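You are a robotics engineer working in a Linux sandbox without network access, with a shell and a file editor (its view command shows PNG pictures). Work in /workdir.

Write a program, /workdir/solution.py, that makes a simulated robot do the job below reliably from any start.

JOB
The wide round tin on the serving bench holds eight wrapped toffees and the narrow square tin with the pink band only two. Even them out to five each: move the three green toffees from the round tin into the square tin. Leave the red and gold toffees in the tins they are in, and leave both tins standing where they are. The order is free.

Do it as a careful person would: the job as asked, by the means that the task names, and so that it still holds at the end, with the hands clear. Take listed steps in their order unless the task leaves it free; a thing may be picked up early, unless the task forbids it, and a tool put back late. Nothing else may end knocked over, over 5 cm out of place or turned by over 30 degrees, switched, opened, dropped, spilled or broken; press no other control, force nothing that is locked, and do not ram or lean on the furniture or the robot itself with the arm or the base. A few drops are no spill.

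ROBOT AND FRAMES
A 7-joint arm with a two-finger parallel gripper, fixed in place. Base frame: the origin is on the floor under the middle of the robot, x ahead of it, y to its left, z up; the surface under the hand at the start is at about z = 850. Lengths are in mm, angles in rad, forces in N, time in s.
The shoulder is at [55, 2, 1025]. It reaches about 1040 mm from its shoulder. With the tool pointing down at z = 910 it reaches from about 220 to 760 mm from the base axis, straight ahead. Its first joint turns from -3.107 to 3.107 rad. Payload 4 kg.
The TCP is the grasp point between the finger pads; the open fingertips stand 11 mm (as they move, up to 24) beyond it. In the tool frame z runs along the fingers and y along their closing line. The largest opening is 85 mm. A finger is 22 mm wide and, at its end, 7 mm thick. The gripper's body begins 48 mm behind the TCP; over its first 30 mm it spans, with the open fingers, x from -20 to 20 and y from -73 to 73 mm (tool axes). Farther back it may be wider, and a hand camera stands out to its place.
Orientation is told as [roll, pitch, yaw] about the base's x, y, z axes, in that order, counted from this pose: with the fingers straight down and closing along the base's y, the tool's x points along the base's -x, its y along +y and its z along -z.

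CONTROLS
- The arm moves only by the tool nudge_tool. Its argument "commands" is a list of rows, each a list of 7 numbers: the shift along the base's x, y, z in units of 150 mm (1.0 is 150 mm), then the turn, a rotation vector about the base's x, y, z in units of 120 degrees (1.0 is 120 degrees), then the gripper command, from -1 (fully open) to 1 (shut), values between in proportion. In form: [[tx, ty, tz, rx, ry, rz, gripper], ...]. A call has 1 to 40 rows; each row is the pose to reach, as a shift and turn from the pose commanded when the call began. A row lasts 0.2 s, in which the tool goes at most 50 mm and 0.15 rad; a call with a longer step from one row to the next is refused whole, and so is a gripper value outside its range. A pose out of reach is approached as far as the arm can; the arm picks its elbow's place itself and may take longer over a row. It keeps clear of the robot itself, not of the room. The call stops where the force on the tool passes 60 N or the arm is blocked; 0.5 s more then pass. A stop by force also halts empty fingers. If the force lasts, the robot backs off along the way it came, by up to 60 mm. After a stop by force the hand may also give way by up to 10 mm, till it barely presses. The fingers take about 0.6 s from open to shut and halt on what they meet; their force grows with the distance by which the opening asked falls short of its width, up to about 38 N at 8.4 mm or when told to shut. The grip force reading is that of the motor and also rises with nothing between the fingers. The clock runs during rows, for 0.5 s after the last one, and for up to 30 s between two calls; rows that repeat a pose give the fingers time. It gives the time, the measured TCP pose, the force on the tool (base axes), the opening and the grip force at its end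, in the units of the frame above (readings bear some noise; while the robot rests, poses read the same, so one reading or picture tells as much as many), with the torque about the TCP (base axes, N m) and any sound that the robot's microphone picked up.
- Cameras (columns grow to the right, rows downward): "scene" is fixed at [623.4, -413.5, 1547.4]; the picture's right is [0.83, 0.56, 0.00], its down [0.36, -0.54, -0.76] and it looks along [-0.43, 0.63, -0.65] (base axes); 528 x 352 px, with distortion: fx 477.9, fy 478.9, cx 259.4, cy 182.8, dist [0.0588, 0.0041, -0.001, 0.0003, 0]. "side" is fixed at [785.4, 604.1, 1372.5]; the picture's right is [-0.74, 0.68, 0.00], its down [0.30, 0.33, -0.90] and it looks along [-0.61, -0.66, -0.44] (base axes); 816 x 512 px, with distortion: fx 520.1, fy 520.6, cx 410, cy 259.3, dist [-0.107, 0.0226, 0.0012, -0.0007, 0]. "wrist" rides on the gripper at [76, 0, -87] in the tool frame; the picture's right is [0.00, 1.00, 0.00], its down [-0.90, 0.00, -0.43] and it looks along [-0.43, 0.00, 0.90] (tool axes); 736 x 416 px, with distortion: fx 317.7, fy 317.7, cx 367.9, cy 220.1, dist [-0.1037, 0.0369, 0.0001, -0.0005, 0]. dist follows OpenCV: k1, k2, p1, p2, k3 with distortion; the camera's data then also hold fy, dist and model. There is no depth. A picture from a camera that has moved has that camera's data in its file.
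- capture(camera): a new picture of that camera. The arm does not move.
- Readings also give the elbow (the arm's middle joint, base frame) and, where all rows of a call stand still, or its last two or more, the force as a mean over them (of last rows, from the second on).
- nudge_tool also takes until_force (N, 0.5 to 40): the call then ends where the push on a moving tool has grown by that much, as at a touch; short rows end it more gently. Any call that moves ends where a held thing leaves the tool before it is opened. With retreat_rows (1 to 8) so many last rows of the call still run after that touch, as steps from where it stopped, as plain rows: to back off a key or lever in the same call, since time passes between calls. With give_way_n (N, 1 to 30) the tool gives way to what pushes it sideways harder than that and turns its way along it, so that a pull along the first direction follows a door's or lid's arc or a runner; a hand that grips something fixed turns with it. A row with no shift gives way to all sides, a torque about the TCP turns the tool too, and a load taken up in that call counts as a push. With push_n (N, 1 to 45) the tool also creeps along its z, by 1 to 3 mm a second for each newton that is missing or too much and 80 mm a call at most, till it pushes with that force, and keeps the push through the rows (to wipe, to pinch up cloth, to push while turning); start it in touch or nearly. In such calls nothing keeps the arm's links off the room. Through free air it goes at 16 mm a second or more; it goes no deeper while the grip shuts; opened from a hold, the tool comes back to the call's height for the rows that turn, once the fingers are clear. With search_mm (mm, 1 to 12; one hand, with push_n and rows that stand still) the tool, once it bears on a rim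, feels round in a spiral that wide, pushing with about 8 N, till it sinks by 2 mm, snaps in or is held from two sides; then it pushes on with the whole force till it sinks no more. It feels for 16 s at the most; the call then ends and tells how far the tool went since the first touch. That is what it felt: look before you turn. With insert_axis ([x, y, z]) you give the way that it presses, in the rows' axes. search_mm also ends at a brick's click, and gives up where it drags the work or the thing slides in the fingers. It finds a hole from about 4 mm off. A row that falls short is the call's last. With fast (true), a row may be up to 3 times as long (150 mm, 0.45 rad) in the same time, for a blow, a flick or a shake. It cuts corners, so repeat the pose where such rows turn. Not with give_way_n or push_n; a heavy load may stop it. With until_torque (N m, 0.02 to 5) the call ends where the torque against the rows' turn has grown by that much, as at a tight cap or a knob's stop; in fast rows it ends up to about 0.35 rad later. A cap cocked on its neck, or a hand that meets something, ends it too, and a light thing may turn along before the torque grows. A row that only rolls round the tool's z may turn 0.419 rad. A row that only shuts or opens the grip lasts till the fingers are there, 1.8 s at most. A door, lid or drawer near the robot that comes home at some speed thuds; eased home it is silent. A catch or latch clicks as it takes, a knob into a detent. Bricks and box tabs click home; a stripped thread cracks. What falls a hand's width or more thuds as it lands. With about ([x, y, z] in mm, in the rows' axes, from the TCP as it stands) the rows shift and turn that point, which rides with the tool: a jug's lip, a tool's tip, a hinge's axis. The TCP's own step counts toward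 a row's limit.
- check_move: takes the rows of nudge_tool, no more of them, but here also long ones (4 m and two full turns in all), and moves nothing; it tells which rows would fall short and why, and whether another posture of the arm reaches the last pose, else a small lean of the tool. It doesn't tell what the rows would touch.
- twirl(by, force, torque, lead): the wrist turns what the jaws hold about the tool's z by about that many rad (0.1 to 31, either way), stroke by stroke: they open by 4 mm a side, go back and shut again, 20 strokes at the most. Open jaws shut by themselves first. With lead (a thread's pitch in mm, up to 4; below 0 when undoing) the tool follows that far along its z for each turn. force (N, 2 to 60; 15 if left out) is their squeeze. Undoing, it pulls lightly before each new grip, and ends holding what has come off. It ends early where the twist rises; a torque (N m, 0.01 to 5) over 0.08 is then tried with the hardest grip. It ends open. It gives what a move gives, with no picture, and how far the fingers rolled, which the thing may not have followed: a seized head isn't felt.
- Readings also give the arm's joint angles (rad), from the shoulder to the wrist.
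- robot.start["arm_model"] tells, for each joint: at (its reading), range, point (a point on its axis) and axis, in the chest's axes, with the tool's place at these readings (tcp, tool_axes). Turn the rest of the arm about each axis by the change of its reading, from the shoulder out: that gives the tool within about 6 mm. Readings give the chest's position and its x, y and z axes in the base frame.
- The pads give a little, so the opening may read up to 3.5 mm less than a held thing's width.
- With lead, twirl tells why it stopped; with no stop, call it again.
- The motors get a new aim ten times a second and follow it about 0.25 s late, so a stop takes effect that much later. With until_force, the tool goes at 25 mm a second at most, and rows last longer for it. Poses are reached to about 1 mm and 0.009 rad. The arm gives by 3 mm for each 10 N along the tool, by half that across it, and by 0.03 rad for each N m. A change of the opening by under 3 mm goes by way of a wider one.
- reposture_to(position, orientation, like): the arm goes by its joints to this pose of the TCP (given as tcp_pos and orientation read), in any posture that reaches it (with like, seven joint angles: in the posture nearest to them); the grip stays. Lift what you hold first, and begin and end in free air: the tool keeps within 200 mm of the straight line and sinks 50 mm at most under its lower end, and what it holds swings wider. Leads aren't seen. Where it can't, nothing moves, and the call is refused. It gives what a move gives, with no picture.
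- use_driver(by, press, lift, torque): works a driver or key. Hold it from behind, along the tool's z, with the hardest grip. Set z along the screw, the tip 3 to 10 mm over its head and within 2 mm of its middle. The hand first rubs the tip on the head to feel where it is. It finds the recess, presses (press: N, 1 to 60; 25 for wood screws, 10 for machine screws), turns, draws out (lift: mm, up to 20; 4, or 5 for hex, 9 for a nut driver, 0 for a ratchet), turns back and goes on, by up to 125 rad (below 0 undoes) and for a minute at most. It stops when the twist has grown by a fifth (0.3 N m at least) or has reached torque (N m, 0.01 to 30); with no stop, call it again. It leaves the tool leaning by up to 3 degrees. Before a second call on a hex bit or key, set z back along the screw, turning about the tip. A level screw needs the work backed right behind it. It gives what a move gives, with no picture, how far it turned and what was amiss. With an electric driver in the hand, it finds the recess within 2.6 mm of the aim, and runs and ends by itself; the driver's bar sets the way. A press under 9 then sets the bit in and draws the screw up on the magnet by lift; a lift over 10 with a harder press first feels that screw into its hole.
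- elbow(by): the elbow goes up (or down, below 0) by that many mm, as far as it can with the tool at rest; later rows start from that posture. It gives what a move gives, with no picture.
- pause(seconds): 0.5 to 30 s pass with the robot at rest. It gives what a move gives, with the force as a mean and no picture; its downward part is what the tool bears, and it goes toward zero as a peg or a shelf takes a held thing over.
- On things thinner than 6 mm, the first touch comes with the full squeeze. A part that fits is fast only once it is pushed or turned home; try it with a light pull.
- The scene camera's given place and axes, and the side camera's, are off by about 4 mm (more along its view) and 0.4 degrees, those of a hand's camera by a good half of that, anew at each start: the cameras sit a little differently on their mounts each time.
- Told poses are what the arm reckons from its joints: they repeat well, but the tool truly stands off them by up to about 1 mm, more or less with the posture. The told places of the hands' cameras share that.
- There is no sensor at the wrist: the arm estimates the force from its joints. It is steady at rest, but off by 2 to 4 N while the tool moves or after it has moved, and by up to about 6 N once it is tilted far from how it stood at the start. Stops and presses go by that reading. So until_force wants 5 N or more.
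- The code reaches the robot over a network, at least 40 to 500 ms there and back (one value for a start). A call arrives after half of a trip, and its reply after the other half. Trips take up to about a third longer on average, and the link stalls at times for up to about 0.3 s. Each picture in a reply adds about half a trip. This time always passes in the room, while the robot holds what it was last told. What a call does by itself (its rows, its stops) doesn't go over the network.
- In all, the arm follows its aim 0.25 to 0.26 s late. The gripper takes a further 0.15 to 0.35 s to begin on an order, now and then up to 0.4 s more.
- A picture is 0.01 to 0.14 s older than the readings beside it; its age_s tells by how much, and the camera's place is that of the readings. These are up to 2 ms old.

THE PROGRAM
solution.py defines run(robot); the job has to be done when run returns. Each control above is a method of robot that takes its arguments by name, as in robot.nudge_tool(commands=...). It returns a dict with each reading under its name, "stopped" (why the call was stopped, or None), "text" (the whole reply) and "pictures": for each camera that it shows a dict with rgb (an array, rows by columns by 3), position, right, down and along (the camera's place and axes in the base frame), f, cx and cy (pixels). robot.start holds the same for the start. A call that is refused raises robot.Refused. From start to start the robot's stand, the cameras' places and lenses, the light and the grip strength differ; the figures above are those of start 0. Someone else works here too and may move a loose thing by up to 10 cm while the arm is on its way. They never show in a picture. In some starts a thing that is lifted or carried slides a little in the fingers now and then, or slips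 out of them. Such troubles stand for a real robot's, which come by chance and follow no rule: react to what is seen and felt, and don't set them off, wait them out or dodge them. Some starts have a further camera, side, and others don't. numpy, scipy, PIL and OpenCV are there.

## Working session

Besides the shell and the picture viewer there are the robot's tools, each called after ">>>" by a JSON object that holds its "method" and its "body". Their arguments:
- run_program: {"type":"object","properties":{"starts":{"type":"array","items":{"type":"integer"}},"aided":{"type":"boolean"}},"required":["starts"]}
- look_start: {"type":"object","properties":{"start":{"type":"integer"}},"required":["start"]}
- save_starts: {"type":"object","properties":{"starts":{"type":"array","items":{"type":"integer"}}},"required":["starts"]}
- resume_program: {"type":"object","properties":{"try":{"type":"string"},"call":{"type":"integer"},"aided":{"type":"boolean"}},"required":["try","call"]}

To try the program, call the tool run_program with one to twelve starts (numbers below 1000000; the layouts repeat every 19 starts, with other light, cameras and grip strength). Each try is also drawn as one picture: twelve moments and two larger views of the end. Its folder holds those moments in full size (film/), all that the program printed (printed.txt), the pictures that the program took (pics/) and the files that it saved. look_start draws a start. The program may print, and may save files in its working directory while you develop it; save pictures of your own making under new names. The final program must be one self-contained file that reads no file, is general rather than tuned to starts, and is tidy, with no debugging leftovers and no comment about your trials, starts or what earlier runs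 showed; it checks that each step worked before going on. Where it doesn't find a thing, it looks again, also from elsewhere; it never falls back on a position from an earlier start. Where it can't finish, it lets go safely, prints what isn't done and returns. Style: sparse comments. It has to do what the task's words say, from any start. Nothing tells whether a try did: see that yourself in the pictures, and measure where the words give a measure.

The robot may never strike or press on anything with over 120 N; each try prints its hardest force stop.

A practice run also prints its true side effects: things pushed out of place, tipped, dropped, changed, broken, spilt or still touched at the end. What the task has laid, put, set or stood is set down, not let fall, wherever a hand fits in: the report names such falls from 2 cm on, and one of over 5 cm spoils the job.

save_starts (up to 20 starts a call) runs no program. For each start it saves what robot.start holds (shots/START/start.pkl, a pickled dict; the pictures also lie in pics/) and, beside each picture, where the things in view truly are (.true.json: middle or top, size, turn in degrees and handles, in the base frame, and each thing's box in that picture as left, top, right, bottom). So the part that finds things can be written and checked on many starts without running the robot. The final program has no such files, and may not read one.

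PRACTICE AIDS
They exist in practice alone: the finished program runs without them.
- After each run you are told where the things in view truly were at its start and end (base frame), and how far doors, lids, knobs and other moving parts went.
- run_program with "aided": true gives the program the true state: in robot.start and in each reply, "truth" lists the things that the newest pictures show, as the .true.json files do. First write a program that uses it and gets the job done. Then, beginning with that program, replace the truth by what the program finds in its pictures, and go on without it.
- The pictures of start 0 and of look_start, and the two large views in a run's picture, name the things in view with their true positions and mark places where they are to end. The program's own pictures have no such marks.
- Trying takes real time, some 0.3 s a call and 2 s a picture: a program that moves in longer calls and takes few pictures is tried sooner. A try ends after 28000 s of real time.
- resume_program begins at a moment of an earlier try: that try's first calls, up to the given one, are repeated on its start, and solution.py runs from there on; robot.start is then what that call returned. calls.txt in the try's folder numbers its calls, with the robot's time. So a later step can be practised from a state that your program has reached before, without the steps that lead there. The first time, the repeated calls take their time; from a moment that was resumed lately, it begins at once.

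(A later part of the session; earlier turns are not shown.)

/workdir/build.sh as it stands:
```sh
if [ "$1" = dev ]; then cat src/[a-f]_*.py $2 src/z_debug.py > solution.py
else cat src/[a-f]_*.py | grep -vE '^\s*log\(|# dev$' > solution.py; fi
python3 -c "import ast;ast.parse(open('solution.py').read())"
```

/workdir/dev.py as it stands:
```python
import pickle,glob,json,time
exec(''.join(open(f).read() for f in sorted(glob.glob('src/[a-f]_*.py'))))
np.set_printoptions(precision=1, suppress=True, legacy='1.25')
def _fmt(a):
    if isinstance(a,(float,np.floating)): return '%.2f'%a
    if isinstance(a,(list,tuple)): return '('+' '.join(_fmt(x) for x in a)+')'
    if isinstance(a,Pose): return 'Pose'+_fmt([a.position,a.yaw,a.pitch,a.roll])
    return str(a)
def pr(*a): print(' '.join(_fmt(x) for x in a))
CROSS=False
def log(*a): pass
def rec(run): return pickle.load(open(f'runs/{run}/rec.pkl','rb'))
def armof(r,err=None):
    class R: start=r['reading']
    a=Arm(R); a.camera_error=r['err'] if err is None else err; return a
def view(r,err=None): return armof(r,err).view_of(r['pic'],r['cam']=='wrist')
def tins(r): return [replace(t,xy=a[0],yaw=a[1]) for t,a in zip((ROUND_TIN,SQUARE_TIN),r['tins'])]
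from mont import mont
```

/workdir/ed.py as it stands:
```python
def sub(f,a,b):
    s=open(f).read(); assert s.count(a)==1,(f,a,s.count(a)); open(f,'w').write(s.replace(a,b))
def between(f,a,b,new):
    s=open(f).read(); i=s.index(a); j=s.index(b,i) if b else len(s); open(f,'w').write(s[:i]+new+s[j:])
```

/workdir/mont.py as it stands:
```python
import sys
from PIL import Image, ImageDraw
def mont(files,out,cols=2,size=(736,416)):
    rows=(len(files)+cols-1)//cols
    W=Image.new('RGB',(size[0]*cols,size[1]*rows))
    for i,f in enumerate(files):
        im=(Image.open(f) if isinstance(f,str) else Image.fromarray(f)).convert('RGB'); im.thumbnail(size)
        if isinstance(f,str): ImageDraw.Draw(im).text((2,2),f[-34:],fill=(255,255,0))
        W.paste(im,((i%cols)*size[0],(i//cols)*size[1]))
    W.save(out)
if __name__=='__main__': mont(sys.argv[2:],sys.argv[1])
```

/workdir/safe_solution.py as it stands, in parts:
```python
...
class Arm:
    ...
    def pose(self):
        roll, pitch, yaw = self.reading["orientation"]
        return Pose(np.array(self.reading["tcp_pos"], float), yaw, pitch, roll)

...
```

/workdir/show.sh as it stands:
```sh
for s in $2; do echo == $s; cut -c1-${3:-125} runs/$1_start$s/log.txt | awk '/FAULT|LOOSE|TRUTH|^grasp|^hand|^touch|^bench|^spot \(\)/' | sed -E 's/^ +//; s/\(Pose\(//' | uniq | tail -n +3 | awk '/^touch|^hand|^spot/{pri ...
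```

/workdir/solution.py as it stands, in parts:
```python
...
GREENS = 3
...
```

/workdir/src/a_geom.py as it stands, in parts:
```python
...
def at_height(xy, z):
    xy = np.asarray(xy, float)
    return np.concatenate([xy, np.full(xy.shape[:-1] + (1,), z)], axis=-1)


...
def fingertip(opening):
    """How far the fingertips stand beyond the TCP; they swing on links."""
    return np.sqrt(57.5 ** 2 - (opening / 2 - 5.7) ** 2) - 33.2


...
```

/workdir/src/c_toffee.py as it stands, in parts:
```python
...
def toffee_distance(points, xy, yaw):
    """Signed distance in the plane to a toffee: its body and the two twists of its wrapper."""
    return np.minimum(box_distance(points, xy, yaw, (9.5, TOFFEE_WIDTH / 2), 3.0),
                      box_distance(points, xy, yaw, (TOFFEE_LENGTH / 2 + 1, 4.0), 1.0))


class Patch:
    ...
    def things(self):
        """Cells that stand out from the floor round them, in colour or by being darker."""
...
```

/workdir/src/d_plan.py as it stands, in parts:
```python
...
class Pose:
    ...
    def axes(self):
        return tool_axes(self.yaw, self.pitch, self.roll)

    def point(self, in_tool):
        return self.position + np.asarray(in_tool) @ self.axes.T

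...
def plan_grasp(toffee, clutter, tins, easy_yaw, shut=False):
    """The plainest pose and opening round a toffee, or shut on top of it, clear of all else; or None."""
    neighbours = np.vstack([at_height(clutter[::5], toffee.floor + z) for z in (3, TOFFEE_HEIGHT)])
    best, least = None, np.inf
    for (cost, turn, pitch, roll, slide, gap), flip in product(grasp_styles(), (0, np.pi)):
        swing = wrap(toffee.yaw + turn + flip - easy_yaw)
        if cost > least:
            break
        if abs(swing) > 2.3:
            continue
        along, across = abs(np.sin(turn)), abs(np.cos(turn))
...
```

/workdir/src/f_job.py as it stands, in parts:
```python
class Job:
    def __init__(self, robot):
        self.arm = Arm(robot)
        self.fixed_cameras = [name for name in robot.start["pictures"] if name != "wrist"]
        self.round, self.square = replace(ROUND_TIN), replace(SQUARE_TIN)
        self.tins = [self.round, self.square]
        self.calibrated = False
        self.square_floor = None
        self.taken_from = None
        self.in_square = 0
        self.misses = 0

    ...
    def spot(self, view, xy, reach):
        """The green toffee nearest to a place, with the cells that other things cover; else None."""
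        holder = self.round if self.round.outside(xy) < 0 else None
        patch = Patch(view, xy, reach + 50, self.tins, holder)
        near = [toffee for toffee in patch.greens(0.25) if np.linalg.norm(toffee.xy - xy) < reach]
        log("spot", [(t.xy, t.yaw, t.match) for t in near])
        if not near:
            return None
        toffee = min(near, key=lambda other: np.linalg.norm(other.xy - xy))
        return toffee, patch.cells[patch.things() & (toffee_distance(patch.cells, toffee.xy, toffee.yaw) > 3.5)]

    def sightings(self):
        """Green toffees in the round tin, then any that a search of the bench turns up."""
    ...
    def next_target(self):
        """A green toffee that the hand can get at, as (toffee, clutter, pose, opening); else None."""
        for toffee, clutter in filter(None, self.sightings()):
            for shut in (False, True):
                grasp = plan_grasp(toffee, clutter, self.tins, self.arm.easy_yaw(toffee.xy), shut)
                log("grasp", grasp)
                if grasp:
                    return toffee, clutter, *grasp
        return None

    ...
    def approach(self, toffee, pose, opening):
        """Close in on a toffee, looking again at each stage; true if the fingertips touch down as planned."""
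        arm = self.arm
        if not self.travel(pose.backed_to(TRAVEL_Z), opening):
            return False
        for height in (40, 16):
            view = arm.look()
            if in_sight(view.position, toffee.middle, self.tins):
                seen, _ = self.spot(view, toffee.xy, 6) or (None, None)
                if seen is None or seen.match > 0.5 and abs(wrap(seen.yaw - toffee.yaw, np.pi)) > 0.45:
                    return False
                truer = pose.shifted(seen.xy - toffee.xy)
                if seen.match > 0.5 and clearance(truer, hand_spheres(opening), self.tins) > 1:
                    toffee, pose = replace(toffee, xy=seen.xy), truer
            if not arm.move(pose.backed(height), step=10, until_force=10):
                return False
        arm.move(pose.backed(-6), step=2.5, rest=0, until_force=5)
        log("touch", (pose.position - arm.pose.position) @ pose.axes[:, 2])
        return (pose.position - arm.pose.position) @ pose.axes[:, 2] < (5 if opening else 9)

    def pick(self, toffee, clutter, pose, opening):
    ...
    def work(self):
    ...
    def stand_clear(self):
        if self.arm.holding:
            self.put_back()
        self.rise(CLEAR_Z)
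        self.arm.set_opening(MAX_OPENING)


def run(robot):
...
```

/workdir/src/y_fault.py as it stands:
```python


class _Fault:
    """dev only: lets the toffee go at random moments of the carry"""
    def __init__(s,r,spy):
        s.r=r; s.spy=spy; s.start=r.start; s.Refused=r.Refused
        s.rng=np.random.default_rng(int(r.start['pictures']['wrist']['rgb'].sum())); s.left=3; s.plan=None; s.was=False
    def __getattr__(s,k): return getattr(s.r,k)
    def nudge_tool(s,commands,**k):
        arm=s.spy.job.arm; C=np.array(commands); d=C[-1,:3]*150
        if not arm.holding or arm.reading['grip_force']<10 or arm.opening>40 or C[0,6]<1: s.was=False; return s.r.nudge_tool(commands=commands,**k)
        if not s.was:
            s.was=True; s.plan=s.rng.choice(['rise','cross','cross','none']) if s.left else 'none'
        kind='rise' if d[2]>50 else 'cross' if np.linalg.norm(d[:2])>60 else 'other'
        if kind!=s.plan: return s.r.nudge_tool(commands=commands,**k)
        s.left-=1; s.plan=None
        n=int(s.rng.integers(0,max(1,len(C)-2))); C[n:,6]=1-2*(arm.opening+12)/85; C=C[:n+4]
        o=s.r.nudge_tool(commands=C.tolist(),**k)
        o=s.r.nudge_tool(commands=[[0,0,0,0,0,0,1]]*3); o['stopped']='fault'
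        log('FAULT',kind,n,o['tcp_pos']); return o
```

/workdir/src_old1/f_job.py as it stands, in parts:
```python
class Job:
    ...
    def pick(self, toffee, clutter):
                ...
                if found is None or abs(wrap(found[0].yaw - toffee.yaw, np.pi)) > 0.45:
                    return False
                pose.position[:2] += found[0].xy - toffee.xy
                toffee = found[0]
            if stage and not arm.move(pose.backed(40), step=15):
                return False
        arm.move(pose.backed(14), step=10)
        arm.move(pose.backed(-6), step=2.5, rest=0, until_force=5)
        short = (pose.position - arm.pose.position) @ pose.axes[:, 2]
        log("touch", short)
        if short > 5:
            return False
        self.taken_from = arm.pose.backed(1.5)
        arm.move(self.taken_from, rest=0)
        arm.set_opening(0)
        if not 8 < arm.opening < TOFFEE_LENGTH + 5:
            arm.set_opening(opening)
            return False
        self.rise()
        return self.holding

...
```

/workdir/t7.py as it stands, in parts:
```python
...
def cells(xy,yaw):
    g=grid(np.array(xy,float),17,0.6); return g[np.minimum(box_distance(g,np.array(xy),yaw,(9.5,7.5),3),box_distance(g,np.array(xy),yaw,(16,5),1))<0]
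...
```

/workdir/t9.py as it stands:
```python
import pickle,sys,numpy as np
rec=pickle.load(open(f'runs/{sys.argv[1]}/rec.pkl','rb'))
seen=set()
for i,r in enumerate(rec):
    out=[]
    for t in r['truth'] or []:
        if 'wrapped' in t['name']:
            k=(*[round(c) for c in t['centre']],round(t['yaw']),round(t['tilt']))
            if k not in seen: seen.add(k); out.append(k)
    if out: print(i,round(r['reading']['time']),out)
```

>>> {"method": "run_program", "body": {"starts": [6,8,10,11,12,13], "aided": true}}

```text
start 6: the program ran to its end; ended at 225 s after 130 calls; force stops 0; side effects: none; picture: runs/019_start6/film.png
truly, at the start (base frame, mm): wrapped toffee middle [448.0, 250.0, 860.0], turned 0.0 degrees; empty tea tin middle [420.0, 0.0, 906.0], turned 0.0 degrees; wrapped toffee middle [405.0, 276.0, 860.0], turned 0.0 degrees; wrapped toffee middle [405.0, 224.0, 860.0], turned 0.0 degrees; wrapped toffee middle [376.0, 299.0, 860.0], turned -130.0 degrees; wrapped toffee middle [363.0, 217.0, 860.0], turned -63.0 degrees; tin of toffees middle [420.0, 250.0, 888.0], turned 0.0 degrees; wrapped toffee middle [420.0, 316.0, 860.0], turned 180.0 degrees; wrapped toffee middle [400.0, 187.0, 860.0], turned -9.0 degrees; wrapped toffee middle [485.0, 264.0, 860.0], turned 111.0 degrees
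truly, at the end (base frame, mm): wrapped toffee middle [417.0, 2.0, 860.0], turned -178.0 degrees; empty tea tin middle [420.0, 0.0, 906.0], turned 0.0 degrees; wrapped toffee middle [418.0, 0.0, 873.0], turned -1.0 degrees; wrapped toffee middle [441.0, -1.0, 860.0], turned -102.0 degrees
truly, parts that move: cream candle button slides from 0 (shut) to 2 (open) mm: -0 at the start, -0 to -0 on the way, -0 at the end
Done: the three green toffees are in the square tin.

start 8: the program ran to its end; ended at 267 s after 131 calls; force stops 0; side effects: none; picture: runs/019_start8/film.png
truly, at the start (base frame, mm): wrapped toffee middle [448.0, 300.0, 860.0], turned 0.0 degrees; empty tea tin middle [420.0, 50.0, 906.0], turned 0.0 degrees; wrapped toffee middle [405.0, 326.0, 860.0], turned 0.0 degrees; wrapped toffee middle [405.0, 274.0, 860.0], turned 0.0 degrees; wrapped toffee middle [420.0, 34.0, 860.0], turned 0.0 degrees; wrapped toffee middle [420.0, 66.0, 860.0], turned 0.0 degrees; tea bag middle [565.0, -15.0, 853.0]; tea bag middle [575.0, 60.0, 853.0]; mug middle [630.0, -90.0, 897.0], turned -110.0 degrees; wrapped toffee middle [400.0, 237.0, 860.0], turned -9.0 degrees; mug middle [610.0, -220.0, 897.0], turned -60.0 degrees; wrapped toffee middle [363.0, 267.0, 860.0], turned -63.0 degrees; tin of toffees middle [420.0, 300.0, 888.0], turned 0.0 degrees; milk jug middle [730.0, 70.0, 900.0], turned -100.0 degrees; wrapped toffee middle [485.0, 314.0, 860.0], turned 111.0 degrees; wrapped toffee middle [376.0, 349.0, 860.0], turned -130.0 degrees
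truly, at the end (base frame, mm): wrapped toffee middle [396.0, 52.0, 867.0], turned 81.0 degrees; empty tea tin middle [420.0, 50.0, 906.0], turned 0.0 degrees; wrapped toffee middle [415.0, 43.0, 860.0], turned 11.0 degrees; wrapped toffee middle [439.0, 35.0, 861.0], turned -77.0 degrees
truly, parts that move: cream candle button slides from 0 (shut) to 2 (open) mm: -0 at the start, -0 to -0 on the way, -0 at the end
Done: the three green toffees are in the square tin.

start 10: the program ran to its end; ended at 319 s after 152 calls; force stops 0; side effects: none; picture: runs/019_start10/film.png
truly, at the start (base frame, mm): wrapped toffee middle [448.0, 300.0, 860.0], turned 0.0 degrees; empty tea tin middle [420.0, 50.0, 906.0], turned 0.0 degrees; wrapped toffee middle [405.0, 326.0, 860.0], turned 0.0 degrees; wrapped toffee middle [405.0, 274.0, 860.0], turned 0.0 degrees; wrapped toffee middle [363.0, 267.0, 860.0], turned -63.0 degrees; wrapped toffee middle [376.0, 349.0, 860.0], turned -130.0 degrees; tin of toffees middle [420.0, 300.0, 888.0], turned 0.0 degrees; wrapped toffee middle [400.0, 237.0, 860.0], turned -9.0 degrees; wrapped toffee middle [420.0, 366.0, 860.0], turned 180.0 degrees; wrapped toffee middle [485.0, 314.0, 860.0], turned 111.0 degrees
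truly, at the end (base frame, mm): wrapped toffee middle [424.0, 65.0, 872.0], turned 94.0 degrees; empty tea tin middle [420.0, 50.0, 906.0], turned 0.0 degrees; wrapped toffee middle [421.0, 57.0, 860.0], turned 1.0 degrees
truly, parts that move: cream candle button slides from 0 (shut) to 2 (open) mm: -0 at the start, -0 to -0 on the way, -0 at the end; top serving bench drawer slides from 0 (shut) to 638 (open) mm: 0 at the start, 0 to 0 on the way, 0 at the end
Done: the three green toffees are in the square tin.

start 11: the program ran to its end; ended at 155 s after 87 calls; force stops 0; side effects: none; picture: runs/019_start11/film.png
truly, at the start (base frame, mm): wrapped toffee middle [498.0, 250.0, 860.0], turned 0.0 degrees; empty tea tin middle [470.0, 0.0, 906.0], turned 0.0 degrees; wrapped toffee middle [455.0, 276.0, 860.0], turned 0.0 degrees; wrapped toffee middle [455.0, 224.0, 860.0], turned 0.0 degrees; wrapped toffee middle [470.0, 16.0, 860.0], turned 0.0 degrees; wrapped toffee middle [470.0, -16.0, 860.0], turned 0.0 degrees; wrapped toffee middle [450.0, 187.0, 860.0], turned -9.0 degrees; wrapped toffee middle [413.0, 217.0, 860.0], turned -63.0 degrees; tin of toffees middle [470.0, 250.0, 888.0], turned 0.0 degrees; wrapped toffee middle [426.0, 299.0, 860.0], turned -130.0 degrees; tea bag middle [625.0, 10.0, 853.0]; wrapped toffee middle [535.0, 264.0, 860.0], turned 111.0 degrees; tea bag middle [615.0, -65.0, 853.0]; wrapped toffee middle [470.0, 316.0, 860.0], turned 180.0 degrees
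truly, at the end (base frame, mm): wrapped toffee middle [453.0, 2.0, 864.0], turned 4.0 degrees; empty tea tin middle [470.0, 0.0, 906.0], turned 0.0 degrees; wrapped toffee middle [479.0, -3.0, 872.0], turned 12.0 degrees; wrapped toffee middle [479.0, 1.0, 860.0], turned 2.0 degrees
truly, parts that move: cream candle button slides from 0 (shut) to 2 (open) mm: -0 at the start, -0 to -0 on the way, -0 at the end
Done: the three green toffees are in the square tin.

start 12: the program ran to its end; ended at 209 s after 107 calls; force stops 0; side effects: toffee was pushed out of place; picture: runs/019_start12/film.png
truly, at the start (base frame, mm): wrapped toffee middle [448.0, 300.0, 860.0], turned 0.0 degrees; empty tea tin middle [420.0, 50.0, 906.0], turned 0.0 degrees; wrapped toffee middle [405.0, 326.0, 860.0], turned 0.0 degrees; wrapped toffee middle [405.0, 274.0, 860.0], turned 0.0 degrees; wrapped toffee middle [420.0, 66.0, 860.0], turned 0.0 degrees; tea bag middle [565.0, -15.0, 853.0]; mug middle [630.0, -90.0, 897.0], turned -110.0 degrees; mug middle [610.0, -220.0, 897.0], turned -60.0 degrees; tea bag middle [575.0, 60.0, 853.0]; wrapped toffee middle [400.0, 237.0, 860.0], turned -9.0 degrees; wrapped toffee middle [363.0, 267.0, 860.0], turned -63.0 degrees
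truly, at the end (base frame, mm): wrapped toffee middle [427.0, 50.0, 872.0], turned 65.0 degrees; empty tea tin middle [420.0, 50.0, 906.0], turned 0.0 degrees; wrapped toffee middle [402.0, 50.0, 867.0], turned -152.0 degrees; wrapped toffee middle [443.0, 50.0, 861.0], turned -107.0 degrees
truly, parts that move: cream candle button slides from 0 (shut) to 2 (open) mm: -0 at the start, -0 to -0 on the way, -0 at the end
Done: the three green toffees are in the square tin.

start 13: the program ran to its end; ended at 264 s after 134 calls; force stops 0; side effects: none; picture: runs/019_start13/film.png
truly, at the start (base frame, mm): wrapped toffee middle [448.0, 300.0, 860.0], turned 0.0 degrees; empty tea tin middle [420.0, 50.0, 906.0], turned 0.0 degrees; wrapped toffee middle [405.0, 326.0, 860.0], turned 0.0 degrees; wrapped toffee middle [405.0, 274.0, 860.0], turned 0.0 degrees; wrapped toffee middle [363.0, 267.0, 860.0], turned -63.0 degrees; tin of toffees middle [420.0, 300.0, 888.0], turned 0.0 degrees; wrapped toffee middle [376.0, 349.0, 860.0], turned -130.0 degrees; wrapped toffee middle [400.0, 237.0, 860.0], turned -9.0 degrees; wrapped toffee middle [420.0, 366.0, 860.0], turned 180.0 degrees; wrapped toffee middle [485.0, 314.0, 860.0], turned 111.0 degrees
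truly, at the end (base frame, mm): wrapped toffee middle [435.0, 53.0, 861.0], turned -169.0 degrees; empty tea tin middle [420.0, 50.0, 906.0], turned 0.0 degrees; wrapped toffee middle [414.0, 28.0, 873.0], turned 5.0 degrees; wrapped toffee middle [412.0, 58.0, 868.0], turned 1.0 degrees
truly, parts that move: cream candle button slides from 0 (shut) to 2 (open) mm: -0 at the start, -0 to -0 on the way, -0 at the end; top serving bench drawer slides from 0 (shut) to 638 (open) mm: 0 at the start, 0 to 0 on the way, 0 at the end
Done: the three green toffees are in the square tin.
```

```bash
cd /workdir && sh show.sh 019 "12 10" 110; python3 t9.py 019_start12; grep INSQ runs/018_start14/log.txt | cut -c1-220; grep -c . runs/018_start14/log.txt
```

```text
== 12

grasp [403.4 276.1 879.1] -3.14 0 0.07) 27) touch -0.24
FAULT cross 4 (418.70 48.80 1019.90)
grasp [445.9 300.8 877.8] -3.14 0 0) 27) touch 0.03
FAULT cross 5 (418.30 49.90 1019.60)
grasp [403.4 324.2 879.1] 3.14 0 -0.07) 27) touch -0.37
FAULT cross 1 (414.60 125.60 1019.60)
grasp [462.8 300.4 878.1] 3.42 0.24 0) 43) touch -0.39
TRUTH tin of toffees ((420.00 301.00 888.00) 0.00)
grasp [412.9 311.8 877.8] -3.00 0 0) 27) touch -0.07 hand 0.90
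== 10

grasp [403.3 276.6 879.1] -3.14 0 0.07) 27) touch -0.18
FAULT rise 3 (402.80 286.30 1019.10)
grasp [403.5 324.3 879.1] 3.14 0 -0.07) 27) touch -0.37 hand 0.94
grasp [445.9 300.7 877.8] -3.14 0 0) 27) touch -0.27
FAULT cross 2 (422.70 84.90 1019.90)
LOOSE (432.00 152.00 856.00) 0.00 0
grasp [401.3 260.8 876.7] -1.92 0 0) 38) touch 5.66
grasp [401.3 260.8 876.7] -1.92 0 0) 38) touch 5.66
grasp [401.2 261.  876.7] 4.36 0 0) 38) touch 5.56
grasp [401.5 260.7 876.7] 4.36 0 0) 38) touch 5.86
grasp [401.9 262.1 878.7] -1.92 -0.24 0) 38) touch 2.50
FAULT cross 8 (418.70 49.90 1019.70)
bench [430.  153.4] 0.73
grasp [438.  152.2 876.1] 3.14 -0.50 0) 27) touch -0.38 hand 0.44
0 14 [(448, 300, 860, 0, 0), (405, 326, 860, 0, 0), (405, 274, 860, 0, 0), (363, 267, 860, -63, 0), (376, 349, 860, -130, 0), (400, 237, 860, -9, 0), (420, 366, 860, 180, 0), (485, 314, 860, 111, 0)]
4 28 [(420, 66, 860, 0, 0), (420, 34, 860, 0, 0)]
8 62 [(443, 50, 861, -106, 90), (415, 34, 860, -2, 0), (417, 65, 860, -2, 0)]
12 95 [(426, 50, 872, 64, 173), (443, 50, 861, -107, 90), (415, 38, 860, 10, 0)]
16 129 [(473, 303, 860, -47, 0), (399, 239, 860, 61, 0), (363, 267, 860, -62, 0), (488, 317, 860, 109, 0), (420, 366, 860, -180, 0)]
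20 161 [(414, 311, 860, -170, 0), (399, 240, 860, 61, 0), (363, 268, 860, -62, 0), (488, 318, 860, 109, 0), (376, 350, 860, -130, 0), (420, 367, 860, -180, 0)]
24 186 [(420, 49, 1001, 180, 0)]
25 194 [(427, 50, 872, 65, 175), (402, 50, 867, -152, 64), (416, 38, 860, 10, 0), (417, 67, 860, -8, 0)]
   INSQ [[0.0, -16.0, 6.0, 0.0, 0], [0.0, 16.0, 6.0, 0.0, 0]]
   INSQ [[-5.0, 16.0, 6.0, 0.0, 0], [5.0, -17.0, 6.0, 0.0, 0]]
   INSQ [[-1.0, 2.0, 6.0, -15.0, 0], [-8.0, 20.0, 7.0, 7.0, 90], [5.0, -18.0, 6.0, 1.0, 0]]
   INSQ [[-1.0, 2.0, 6.0, -15.0, 0], [-8.0, 20.0, 7.0, 7.0, 90], [5.0, -18.0, 6.0, 1.0, 0]]
   INSQ [[-17.0, -22.0, 12.0, -79.0, 40], [-1.0, 2.0, 6.0, -16.0, 0], [-8.0, 20.0, 7.0, 7.0, 90], [6.0, -18.0, 6.0, 2.0, 0]]
   INSQ [[-17.0, -22.0, 12.0, -79.0, 40], [-10.0, 13.0, 17.0, -4.0, 129], [0.0, -1.0, 6.0, -15.0, 0], [-11.0, 25.0, 7.0, 1.0, 90], [6.0, -18.0, 6.0, 2.0, 0]]
184
```

```bash
cd /workdir && python3 t9.py 019_start10; grep -v INSQ runs/019_start10/log.txt | cut -c1-130 | grep -A14 -m1 "grasp (Pose(\[401.3"; cat > t10.py <<'E'
from dev import *
R=rec('019_start10')
mont([R[i]['pic']['rgb'] for i in (18,19,20)],'/tmp/m.png',cols=2)
E
python3 t10.py
```

```text
0 13 [(448, 300, 860, 0, 0), (405, 326, 860, 0, 0), (405, 274, 860, 0, 0), (363, 267, 860, -63, 0), (376, 349, 860, -130, 0), (400, 237, 860, -9, 0), (420, 366, 860, 180, 0), (485, 314, 860, 111, 0)]
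4 27 [(420, 66, 860, 0, 0), (420, 34, 860, 0, 0)]
8 56 [(400, 253, 860, -17, 0), (399, 235, 860, -3, 0), (420, 366, 860, -180, 0)]
12 81 [(419, 50, 1000, 0, 3)]
13 91 [(421, 57, 860, 1, 180), (420, 30, 860, 0, 0), (421, 74, 860, 12, 0)]
17 125 [(432, 152, 856, 0, 0)]
21 148 [(362, 267, 860, -62, 0)]
37 258 [(414, 40, 872, -92, 2), (362, 266, 860, -61, 0)]
43 293 [(419, 60, 997, 90, 26)]
44 304 [(424, 65, 872, 94, 0), (414, 38, 872, -94, 2)]
grasp (Pose([401.3 260.8 876.7] -1.92 0 0) 38)
   #62 mv 132.50 (401.40 260.10 1019.80) (-0.00 -0.01 -1.92) op 38.00 q7 0.42  
   #63 pic wrist 19
spot (([397.8 253.1] 2.86 0.82))
   #64 mv 138.40 (400.60 260.80 917.00) (-0.00 0.00 -1.92) op 38.00 q7 0.37  
   #65 pic wrist 20
spot (([398.8 252.9] 2.86 0.90))
   #66 mv 141.10 (401.30 260.00 891.80) (0.00 -0.00 -1.93) op 38.00 q7 0.34  
   #67 mv 143.10 (401.20 260.40 882.40) (-0.00 0.00 -1.92) op 38.00 q7 0.34 stopped in row 6: the force on the tool changed by as 
touch 5.66
   #68 mv 145.30 (401.50 259.90 1020.90) (0.00 0.01 -1.92) op 38.00 q7 0.43  
   #69 mv 148.40 (355.20 51.50 1050.30) (-0.00 0.00 3.14) op 38.00 q7 -0.16  
   #70 pic wrist 21
measure square tin 0.97 0.96 [418.8  51. ] 0.00 851.01
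change 3.96
```

View /tmp/m.png

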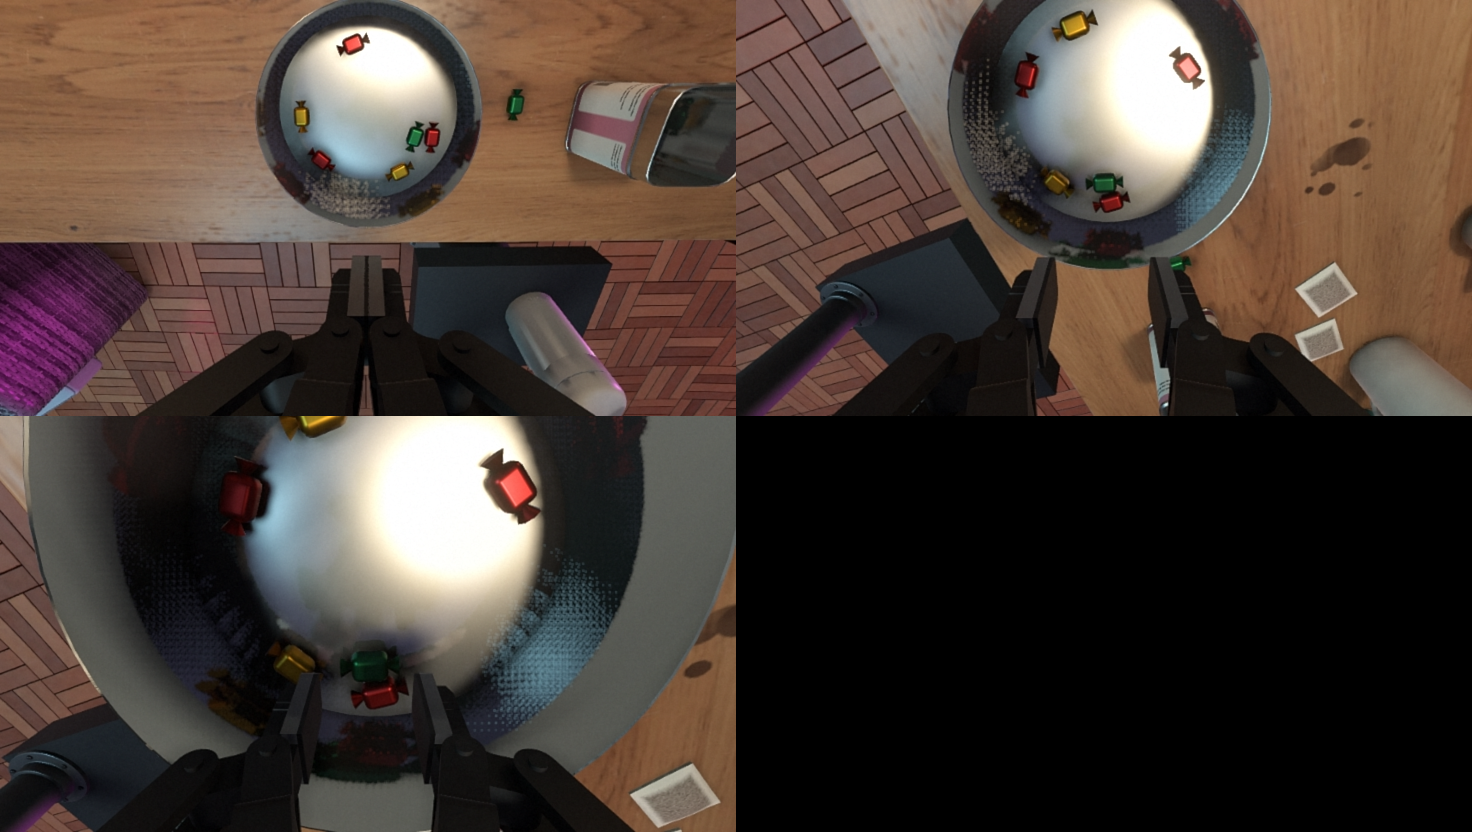

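```bash
cd /workdir && python3 - <<'E'
from ed import *
j='src/f_job.py'
sub('src/d_plan.py',"at_height(clutter[::5], toffee","at_height(clutter, toffee")
sub(j,"""        return toffee, patch.cells[patch.things() & (toffee_distance(patch.cells, toffee.xy, toffee.yaw) > 3.5)]
""","""        others = patch.things() & (toffee_distance(patch.cells, toffee.xy, toffee.yaw) > 3.5)
        return toffee, patch.cells[others][::5]
""")
sub(j,"""        self.taken_from = None
""","""        self.taken_from = None
        self.snags = []
""")
sub(j,"""        for toffee, clutter in filter(None, self.sightings()):
""","""        snags, self.snags = self.snags, []
        for toffee, clutter in filter(None, self.sightings()):
            clutter = np.vstack([clutter, *snags])
""")
sub(j,"""        return (pose.position - arm.pose.position) @ pose.axes[:, 2] < (5 if opening else 9)
""","""        short = (pose.position - arm.pose.position) @ pose.axes[:, 2]
        if opening and short >= 5:
            self.snags = [pose.point([0, side * (opening / 2 + 3.5), fingertip(opening)])[:2] for side in (-1, 1)]
        return short < (5 if opening else 9)
""")
E
sh build.sh dev src/y_fault.py
```

```text
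(no output)
```

>>> {"method": "run_program", "body": {"starts": [10,14,15,16,17], "aided": true}}

```text
start 10: the program ran to its end; ended at 226 s after 112 calls; force stops 0; side effects: none; picture: runs/020_start10/film.png
truly, at the start (base frame, mm): wrapped toffee middle [448.0, 300.0, 860.0], turned 0.0 degrees; empty tea tin middle [420.0, 50.0, 906.0], turned 0.0 degrees; wrapped toffee middle [405.0, 326.0, 860.0], turned 0.0 degrees; wrapped toffee middle [405.0, 274.0, 860.0], turned 0.0 degrees; wrapped toffee middle [363.0, 267.0, 860.0], turned -63.0 degrees; wrapped toffee middle [376.0, 349.0, 860.0], turned -130.0 degrees; tin of toffees middle [420.0, 300.0, 888.0], turned 0.0 degrees; wrapped toffee middle [400.0, 237.0, 860.0], turned -9.0 degrees; wrapped toffee middle [420.0, 366.0, 860.0], turned 180.0 degrees; wrapped toffee middle [485.0, 314.0, 860.0], turned 111.0 degrees
truly, at the end (base frame, mm): wrapped toffee middle [397.0, 60.0, 873.0], turned -112.0 degrees; empty tea tin middle [420.0, 50.0, 906.0], turned 0.0 degrees; wrapped toffee middle [399.0, 36.0, 866.0], turned -48.0 degrees
truly, parts that move: cream candle button slides from 0 (shut) to 2 (open) mm: -0 at the start, -0 to -0 on the way, -0 at the end; top serving bench drawer slides from 0 (shut) to 638 (open) mm: 0 at the start, 0 to 0 on the way, 0 at the end
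Done: the three green toffees are in the square tin.

start 14: the program ran to its end; ended at 231 s after 134 calls; force stops 0; side effects: none; picture: runs/020_start14/film.png
truly, at the start (base frame, mm): wrapped toffee middle [448.0, 300.0, 860.0], turned 0.0 degrees; empty tea tin middle [420.0, 50.0, 906.0], turned 0.0 degrees; wrapped toffee middle [405.0, 326.0, 860.0], turned 0.0 degrees; wrapped toffee middle [405.0, 274.0, 860.0], turned 0.0 degrees; wrapped toffee middle [376.0, 349.0, 860.0], turned -130.0 degrees; wrapped toffee middle [363.0, 267.0, 860.0], turned -63.0 degrees; tin of toffees middle [420.0, 300.0, 888.0], turned 0.0 degrees; wrapped toffee middle [420.0, 366.0, 860.0], turned 180.0 degrees; wrapped toffee middle [400.0, 237.0, 860.0], turned -9.0 degrees
truly, at the end (base frame, mm): wrapped toffee middle [429.0, 51.0, 860.0], turned 0.0 degrees; empty tea tin middle [420.0, 50.0, 906.0], turned 0.0 degrees; wrapped toffee middle [415.0, 66.0, 872.0], turned 3.0 degrees; wrapped toffee middle [398.0, 37.0, 861.0], turned -107.0 degrees
truly, parts that move: cream candle button slides from 0 (shut) to 2 (open) mm: -0 at the start, -0 to -0 on the way, -0 at the end; top serving bench drawer slides from 0 (shut) to 638 (open) mm: 0 at the start, 0 to 0 on the way, 0 at the end
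Done: the three green toffees are in the square tin.

start 15: the program ran to its end; ended at 241 s after 127 calls; force stops 0; side effects: none; picture: runs/020_start15/film.png
truly, at the start (base frame, mm): wrapped toffee middle [448.0, 300.0, 860.0], turned 0.0 degrees; empty tea tin middle [420.0, 50.0, 906.0], turned 0.0 degrees; wrapped toffee middle [405.0, 326.0, 860.0], turned 0.0 degrees; wrapped toffee middle [405.0, 274.0, 860.0], turned 0.0 degrees; wrapped toffee middle [363.0, 267.0, 860.0], turned -63.0 degrees; wrapped toffee middle [376.0, 349.0, 860.0], turned -130.0 degrees; tin of toffees middle [420.0, 300.0, 888.0], turned 0.0 degrees; wrapped toffee middle [400.0, 237.0, 860.0], turned -9.0 degrees; wrapped toffee middle [420.0, 366.0, 860.0], turned 180.0 degrees; wrapped toffee middle [485.0, 314.0, 860.0], turned 111.0 degrees
truly, at the end (base frame, mm): wrapped toffee middle [401.0, 49.0, 860.0], turned 48.0 degrees; empty tea tin middle [420.0, 50.0, 906.0], turned 0.0 degrees; wrapped toffee middle [443.0, 54.0, 860.0], turned 99.0 degrees; wrapped toffee middle [422.0, 56.0, 866.0], turned -42.0 degrees
truly, parts that move: cream candle button slides from 0 (shut) to 2 (open) mm: -0 at the start, -0 to -0 on the way, -0 at the end
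Done: the three green toffees are in the square tin.

start 16: the program ran to its end; ended at 195 s after 108 calls; force stops 0; side effects: none; picture: runs/020_start16/film.png
truly, at the start (base frame, mm): wrapped toffee middle [448.0, 300.0, 860.0], turned 0.0 degrees; empty tea tin middle [420.0, 50.0, 906.0], turned 0.0 degrees; wrapped toffee middle [405.0, 326.0, 860.0], turned 0.0 degrees; wrapped toffee middle [405.0, 274.0, 860.0], turned 0.0 degrees; wrapped toffee middle [376.0, 349.0, 860.0], turned -130.0 degrees; wrapped toffee middle [363.0, 267.0, 860.0], turned -63.0 degrees; tin of toffees middle [420.0, 300.0, 888.0], turned 0.0 degrees; wrapped toffee middle [420.0, 366.0, 860.0], turned 180.0 degrees
truly, at the end (base frame, mm): wrapped toffee middle [444.0, 50.0, 869.0], turned 164.0 degrees; empty tea tin middle [420.0, 50.0, 906.0], turned 0.0 degrees; wrapped toffee middle [413.0, 53.0, 861.0], turned -13.0 degrees; wrapped toffee middle [418.0, 76.0, 872.0], turned -3.0 degrees
truly, parts that move: cream candle button slides from 0 (shut) to 2 (open) mm: -0 at the start, -0 to -0 on the way, -0 at the end; top serving bench drawer slides from 0 (shut) to 638 (open) mm: 0 at the start, 0 to 0 on the way, 0 at the end
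Done: the three green toffees are in the square tin.

start 17: the program ran to its end; ended at 234 s after 115 calls; force stops 0; side effects: none; picture: runs/020_start17/film.png
truly, at the start (base frame, mm): wrapped toffee middle [448.0, 300.0, 860.0], turned 0.0 degrees; empty tea tin middle [420.0, 50.0, 906.0], turned 0.0 degrees; wrapped toffee middle [405.0, 326.0, 860.0], turned 0.0 degrees; wrapped toffee middle [405.0, 274.0, 860.0], turned 0.0 degrees; wrapped toffee middle [363.0, 267.0, 860.0], turned -63.0 degrees; tin of toffees middle [420.0, 300.0, 888.0], turned 0.0 degrees; wrapped toffee middle [376.0, 349.0, 860.0], turned -130.0 degrees; wrapped toffee middle [400.0, 237.0, 860.0], turned -9.0 degrees; wrapped toffee middle [420.0, 366.0, 860.0], turned 180.0 degrees; wrapped toffee middle [485.0, 314.0, 860.0], turned 111.0 degrees
truly, at the end (base frame, mm): wrapped toffee middle [416.0, 74.0, 867.0], turned 0.0 degrees; empty tea tin middle [420.0, 50.0, 906.0], turned 0.0 degrees; wrapped toffee middle [404.0, 39.0, 867.0], turned 64.0 degrees; wrapped toffee middle [427.0, 42.0, 860.0], turned -16.0 degrees
truly, parts that move: cream candle button slides from 0 (shut) to 2 (open) mm: -0 at the start, -0 to -0 on the way, -0 at the end; top serving bench drawer slides from 0 (shut) to 638 (open) mm: 0 at the start, 0 to 0 on the way, 0 at the end
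Done: the three green toffees are in the square tin.
```

```bash
cd /workdir && python3 - <<'E'
from ed import *
between('src/f_job.py',"def run(robot):",None,'''def run(robot):
    job = Job(robot)
    try:
        job.work()
        print("Done: the three green toffees are in the square tin.")
    except (Trouble, robot.Refused) as trouble:
        print(f"Not done: {trouble}. Green toffees known to be in the square tin: {job.in_square} of {GREENS}.")
    try:
        job.stand_clear()
    except (Trouble, robot.Refused) as trouble:
        print(f"The hand is not clear: {trouble}.")
''')
E
sh build.sh; python3 -m pyflakes solution.py 2>&1 | head; awk 'length>120{print FILENAME": "FNR": "length}' solution.py; grep -nE "log|dev|debug|start[0-9]|open\(|truth" solution.py; wc -l solution.py; sed -n '/^class Job/,$p' solution.py
```

```text
python3.13: No module named pyflakes
369:        dark = level < 0.6 * cv2.morphologyEx(level, cv2.MORPH_CLOSE, disc)
371:        return self.blob_areas(cv2.morphologyEx(mask, cv2.MORPH_OPEN, np.ones((3, 3), np.uint8))) > 70
844 solution.py
class Job:
    def __init__(self, robot):
        self.arm = Arm(robot)
        self.fixed_cameras = [name for name in robot.start["pictures"] if name != "wrist"]
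        self.round, self.square = replace(ROUND_TIN), replace(SQUARE_TIN)
        self.tins = [self.round, self.square]
        self.calibrated = False
        self.square_floor = None
        self.taken_from = None
        self.snags = []
        self.in_square = 0
        self.misses = 0

    # Getting about

    def rise(self, z=TRAVEL_Z):
        """Back out along the fingers to a height at which the hand is clear."""
        for _ in range(3):
            pose = self.arm.pose
            if pose.position[2] > z - 5:
                return
            self.arm.move(pose.backed_to(z), step=25, rest=0)
        if self.arm.pose.position[2] < TRAVEL_Z - 10:
            raise Trouble("the hand cannot be raised")

    def travel(self, pose, opening=None):
        """Cross to a pose above the tins; if that falls short, once more from higher up."""
        self.rise()
        if self.arm.move(pose, opening):
            return True
        self.rise(CLEAR_Z)
        self.arm.straighten()
        return self.arm.move(pose)

    def look_down(self, xy, eye_z, ahead=0.0, turn=0.0):
        """A picture from over a place, which lies `ahead` of the camera's plumb line."""
        yaw = np.pi + turn
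        position = at_height(xy - turn2d(yaw)[:, 0] * ahead, eye_z) - tool_axes(yaw) @ CAMERA_IN_TOOL
        radius = np.linalg.norm(position[:2])
        position[:2] *= np.clip(radius, *REACH) / radius
        self.travel(Pose(position, yaw))
        return self.arm.look()

    def look_over(self, tin, turn=0.0):
        if tin.is_round:
            return self.look_down(tin.xy, tin.top + 260, 40, turn)
        return self.look_down(tin.xy, tin.top + 175, 12, turn)

    # Finding the tins

    def measure(self, tin, view, reach):
        """Update a tin's place from a hand picture, if its rim shows within reach of the old one."""
        lifts = (0,) if self.calibrated else (-6, 0, 6)
        score, rim = max((rim_candidates(view, replace(tin, base=tin.base + lift), tin.xy, reach)[0]
                          for lift in lifts), key=lambda candidate: candidate[0])
        agree, rim = fit_rim(view, rim, rough=True)
        if score < 0.5 or agree < 0.6 or abs(rim.base - tin.base) > 15:
            return None
        tin.xy, tin.yaw = rim.xy, rim.yaw
        return rim

    def settle_over(self, tin):
        """A picture from squarely over the tin, following it if it has been moved; else None."""
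        for _ in range(3):
            expected = tin.xy
            view = self.look_over(tin)
            if not self.measure(tin, view, 130):
                return None
            if np.linalg.norm(tin.xy - expected) < 15:
                return view
        return None

    def survey(self, tin):
        """Find a tin, searching ever more widely, and give a picture from over it."""
        view = self.settle_over(tin) if tin.xy is not None else None
        if view:
            return view
        for angle in (0.0, 0.5, -0.5):
            views = [self.look_down(turn2d(angle) @ BENCH_MIDDLE, BENCH_Z + 480, 60)]
            for place in likely_places(tin, views + [self.arm.look(name) for name in self.fixed_cameras]):
                tin.xy, tin.yaw = place.xy, place.yaw
                view = self.settle_over(tin)
                if view:
                    return view
        raise Trouble(f"the {tin.name} was not found")

    def calibrate(self):
        """Measure the hand camera's offset: it turns with the hand, while the tin stays put."""
        for _ in range(3):
            self.survey(self.round)
            rows, seen, sinks = [], [], []
            for turn in (-1.3, 0.0, 1.3):
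                rim = self.measure(self.round, self.look_over(self.round, turn), 20)
                if rim:
                    rows.append(np.c_[np.eye(2), -self.arm.pose.axes[:2, :2]])
                    seen.append(rim.xy)
                    sinks.append(rim.base - self.round.base)
            if len(seen) == 3:
                rows, seen = np.vstack(rows), np.hstack(seen)
                fit = np.linalg.lstsq(rows, seen, rcond=None)[0]
                if np.abs(rows @ fit - seen).max() < 1.5 and np.linalg.norm(fit[2:]) < 12:
                    self.arm.camera_error += (*fit[2:], np.median(sinks))
                    self.round.xy, self.calibrated = fit[:2], True
                    return

    # Finding the toffees

    def floor_of(self, tin, view):
        return Patch(view, tin.xy, tin.half * (1.0 if tin.is_round else 1.3), self.tins, tin)

    def check_square(self, let_go=False):
        """Count the greens in the square tin. They pile up, so a changed pile after letting go is one more."""
        view = self.survey(self.square)
        before, self.square_floor = self.square_floor, self.floor_of(self.square, view)
        if let_go and self.square_floor.change_from(before) > 70:
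            self.in_square += 1
        self.in_square = max(self.in_square, len(self.square_floor.greens(0.5, crowded=True)))

    def spot(self, view, xy, reach):
        """The green toffee nearest to a place, with the cells that other things cover; else None."""
        holder = self.round if self.round.outside(xy) < 0 else None
        patch = Patch(view, xy, reach + 50, self.tins, holder)
        near = [toffee for toffee in patch.greens(0.25) if np.linalg.norm(toffee.xy - xy) < reach]
        if not near:
            return None
        toffee = min(near, key=lambda other: np.linalg.norm(other.xy - xy))
        others = patch.things() & (toffee_distance(patch.cells, toffee.xy, toffee.yaw) > 3.5)
        return toffee, patch.cells[others][::5]

    def sightings(self):
        """Green toffees in the round tin, then any that a search of the bench turns up."""
        view = self.survey(self.round)
        found = self.floor_of(self.round, view).greens(0.4)
        for n in range(len(found)):
            yield self.spot(view, found[(n + self.misses) % len(found)].xy, 10)
        if self.in_square + len(found) >= GREENS:
            return
        middle = (self.round.xy + self.square.xy) / 2
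        for shift in SEARCH_SHIFTS:
            view = self.look_down(middle + shift, BENCH_Z + 370, 50)
            for patch in (self.floor_of(self.round, view), Patch(view, middle + shift, 280, self.tins)):
                for toffee in patch.greens(0.3):
                    yield self.spot(self.look_down(toffee.xy, TRAVEL_Z + 90), toffee.xy, 25)

    def next_target(self):
        """A green toffee that the hand can get at, as (toffee, clutter, pose, opening); else None."""
        snags, self.snags = self.snags, []
        for toffee, clutter in filter(None, self.sightings()):
            clutter = np.vstack([clutter, *snags])
            for shut in (False, True):
                grasp = plan_grasp(toffee, clutter, self.tins, self.arm.easy_yaw(toffee.xy), shut)
                if grasp:
                    return toffee, clutter, *grasp
        return None

    # Moving a toffee

    def approach(self, toffee, pose, opening):
        """Close in on a toffee, looking again at each stage; true if the fingertips touch down as planned."""
        arm = self.arm
        if not self.travel(pose.backed_to(TRAVEL_Z), opening):
            return False
        for height in (40, 16):
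            view = arm.look()
            if in_sight(view.position, toffee.middle, self.tins):
                seen, _ = self.spot(view, toffee.xy, 6) or (None, None)
                if seen is None or seen.match > 0.5 and abs(wrap(seen.yaw - toffee.yaw, np.pi)) > 0.45:
                    return False
                truer = pose.shifted(seen.xy - toffee.xy)
                if seen.match > 0.5 and clearance(truer, hand_spheres(opening), self.tins) > 1:
                    toffee, pose = replace(toffee, xy=seen.xy), truer
            if not arm.move(pose.backed(height), step=10, until_force=10):
                return False
        arm.move(pose.backed(-6), step=2.5, rest=0, until_force=5)
        short = (pose.position - arm.pose.position) @ pose.axes[:, 2]
        if opening and short >= 5:
            self.snags = [pose.point([0, side * (opening / 2 + 3.5), fingertip(opening)])[:2] for side in (-1, 1)]
        return short < (5 if opening else 9)

    def pick(self, toffee, clutter, pose, opening):
        """True if the toffee is held and lifted; one that is hemmed in is only dragged into the open."""
        arm = self.arm
        if not self.approach(toffee, pose, opening):
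            return False
        if opening == 0:
            arm.move(plan_drag(toffee, clutter, self.tins, arm.pose), step=3, push_n=5)
            return False
        self.taken_from = arm.pose.backed(1.5)
        arm.move(self.taken_from, rest=0)
        arm.set_opening(0)
        if not 6 < arm.opening < opening - 2:
            arm.set_opening(opening)
            return False
        self.rise()
        return arm.holding

    def green_in_hand(self, view):
        between_pads = at_height(grid(np.zeros(2), 16, 1.0) * (1.0, 0.3), fingertip(self.arm.opening) - 6)
        colours, _ = view.sample(self.arm.pose.point(between_pads))
        return greenness(colours).mean() > 0.05

    def put_back(self):
        """Set the held toffee down where it was taken from."""
        arm, pose = self.arm, self.taken_from
        self.travel(pose.backed_to(TRAVEL_Z))
        arm.move(pose.backed(-3), step=5, until_force=5)
        arm.set_opening(arm.opening + 7)
        self.rise()

    def deliver(self):
        """Let the held toffee go as deep in the square tin as the hand fits; ends early if it slips out."""
        arm, tin = self.arm, self.square
        confirmed = False
        for _ in range(4):
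            pose = plan_release(tin, self.square_floor, arm.opening + 6, arm.easy_yaw(tin.xy))
            arrived = arm.holding and self.travel(pose.backed_to(TRAVEL_Z))
            if not arm.holding:
                return
            view = arm.look()
            if not self.green_in_hand(view):
                self.put_back()
                return
            agree, rim = fit_rim(view, tin)
            if arrived and agree > (0.7 if confirmed else 0.85) and np.linalg.norm(rim.xy - tin.xy) < 3:
                arm.move(pose, step=5, until_force=7)
                if arm.pose.position[2] < pose.position[2] + 10 or not arm.holding:
                    arm.set_opening(arm.opening + 6)
                    return
            before = tin.xy
            self.check_square()
            confirmed = np.linalg.norm(tin.xy - before) < 2
        raise Trouble("the hand could not be brought into the square tin")

    def work(self):
        arm = self.arm
        views = [arm.view_of(picture, name == "wrist") for name, picture in arm.reading["pictures"].items()]
        for tin in self.tins:
            for place in likely_places(tin, views)[:1]:
                tin.xy, tin.yaw = place.xy, place.yaw
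        self.rise(CLEAR_Z)
        arm.straighten()
        self.calibrate()
        self.check_square()
        while self.misses < 10:
            target = self.next_target()
            if target is None and self.in_square >= GREENS:
                return
            known = self.in_square
            lifted = target is not None and self.pick(*target)
            if lifted:
                self.deliver()
            self.check_square(let_go=lifted)
            if self.in_square == known:
                self.misses += 1 if target else 5
        raise Trouble("no further green toffee could be found and taken")

    def stand_clear(self):
        if self.arm.holding:
            self.put_back()
        self.rise(CLEAR_Z)
        self.arm.set_opening(MAX_OPENING)


def run(robot):
    job = Job(robot)
    try:
        job.work()
        print("Done: the three green toffees are in the square tin.")
    except (Trouble, robot.Refused) as trouble:
        print(f"Not done: {trouble}. Green toffees known to be in the square tin: {job.in_square} of {GREENS}.")
    try:
        job.stand_clear()
    except (Trouble, robot.Refused) as trouble:
        print(f"The hand is not clear: {trouble}.")
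```

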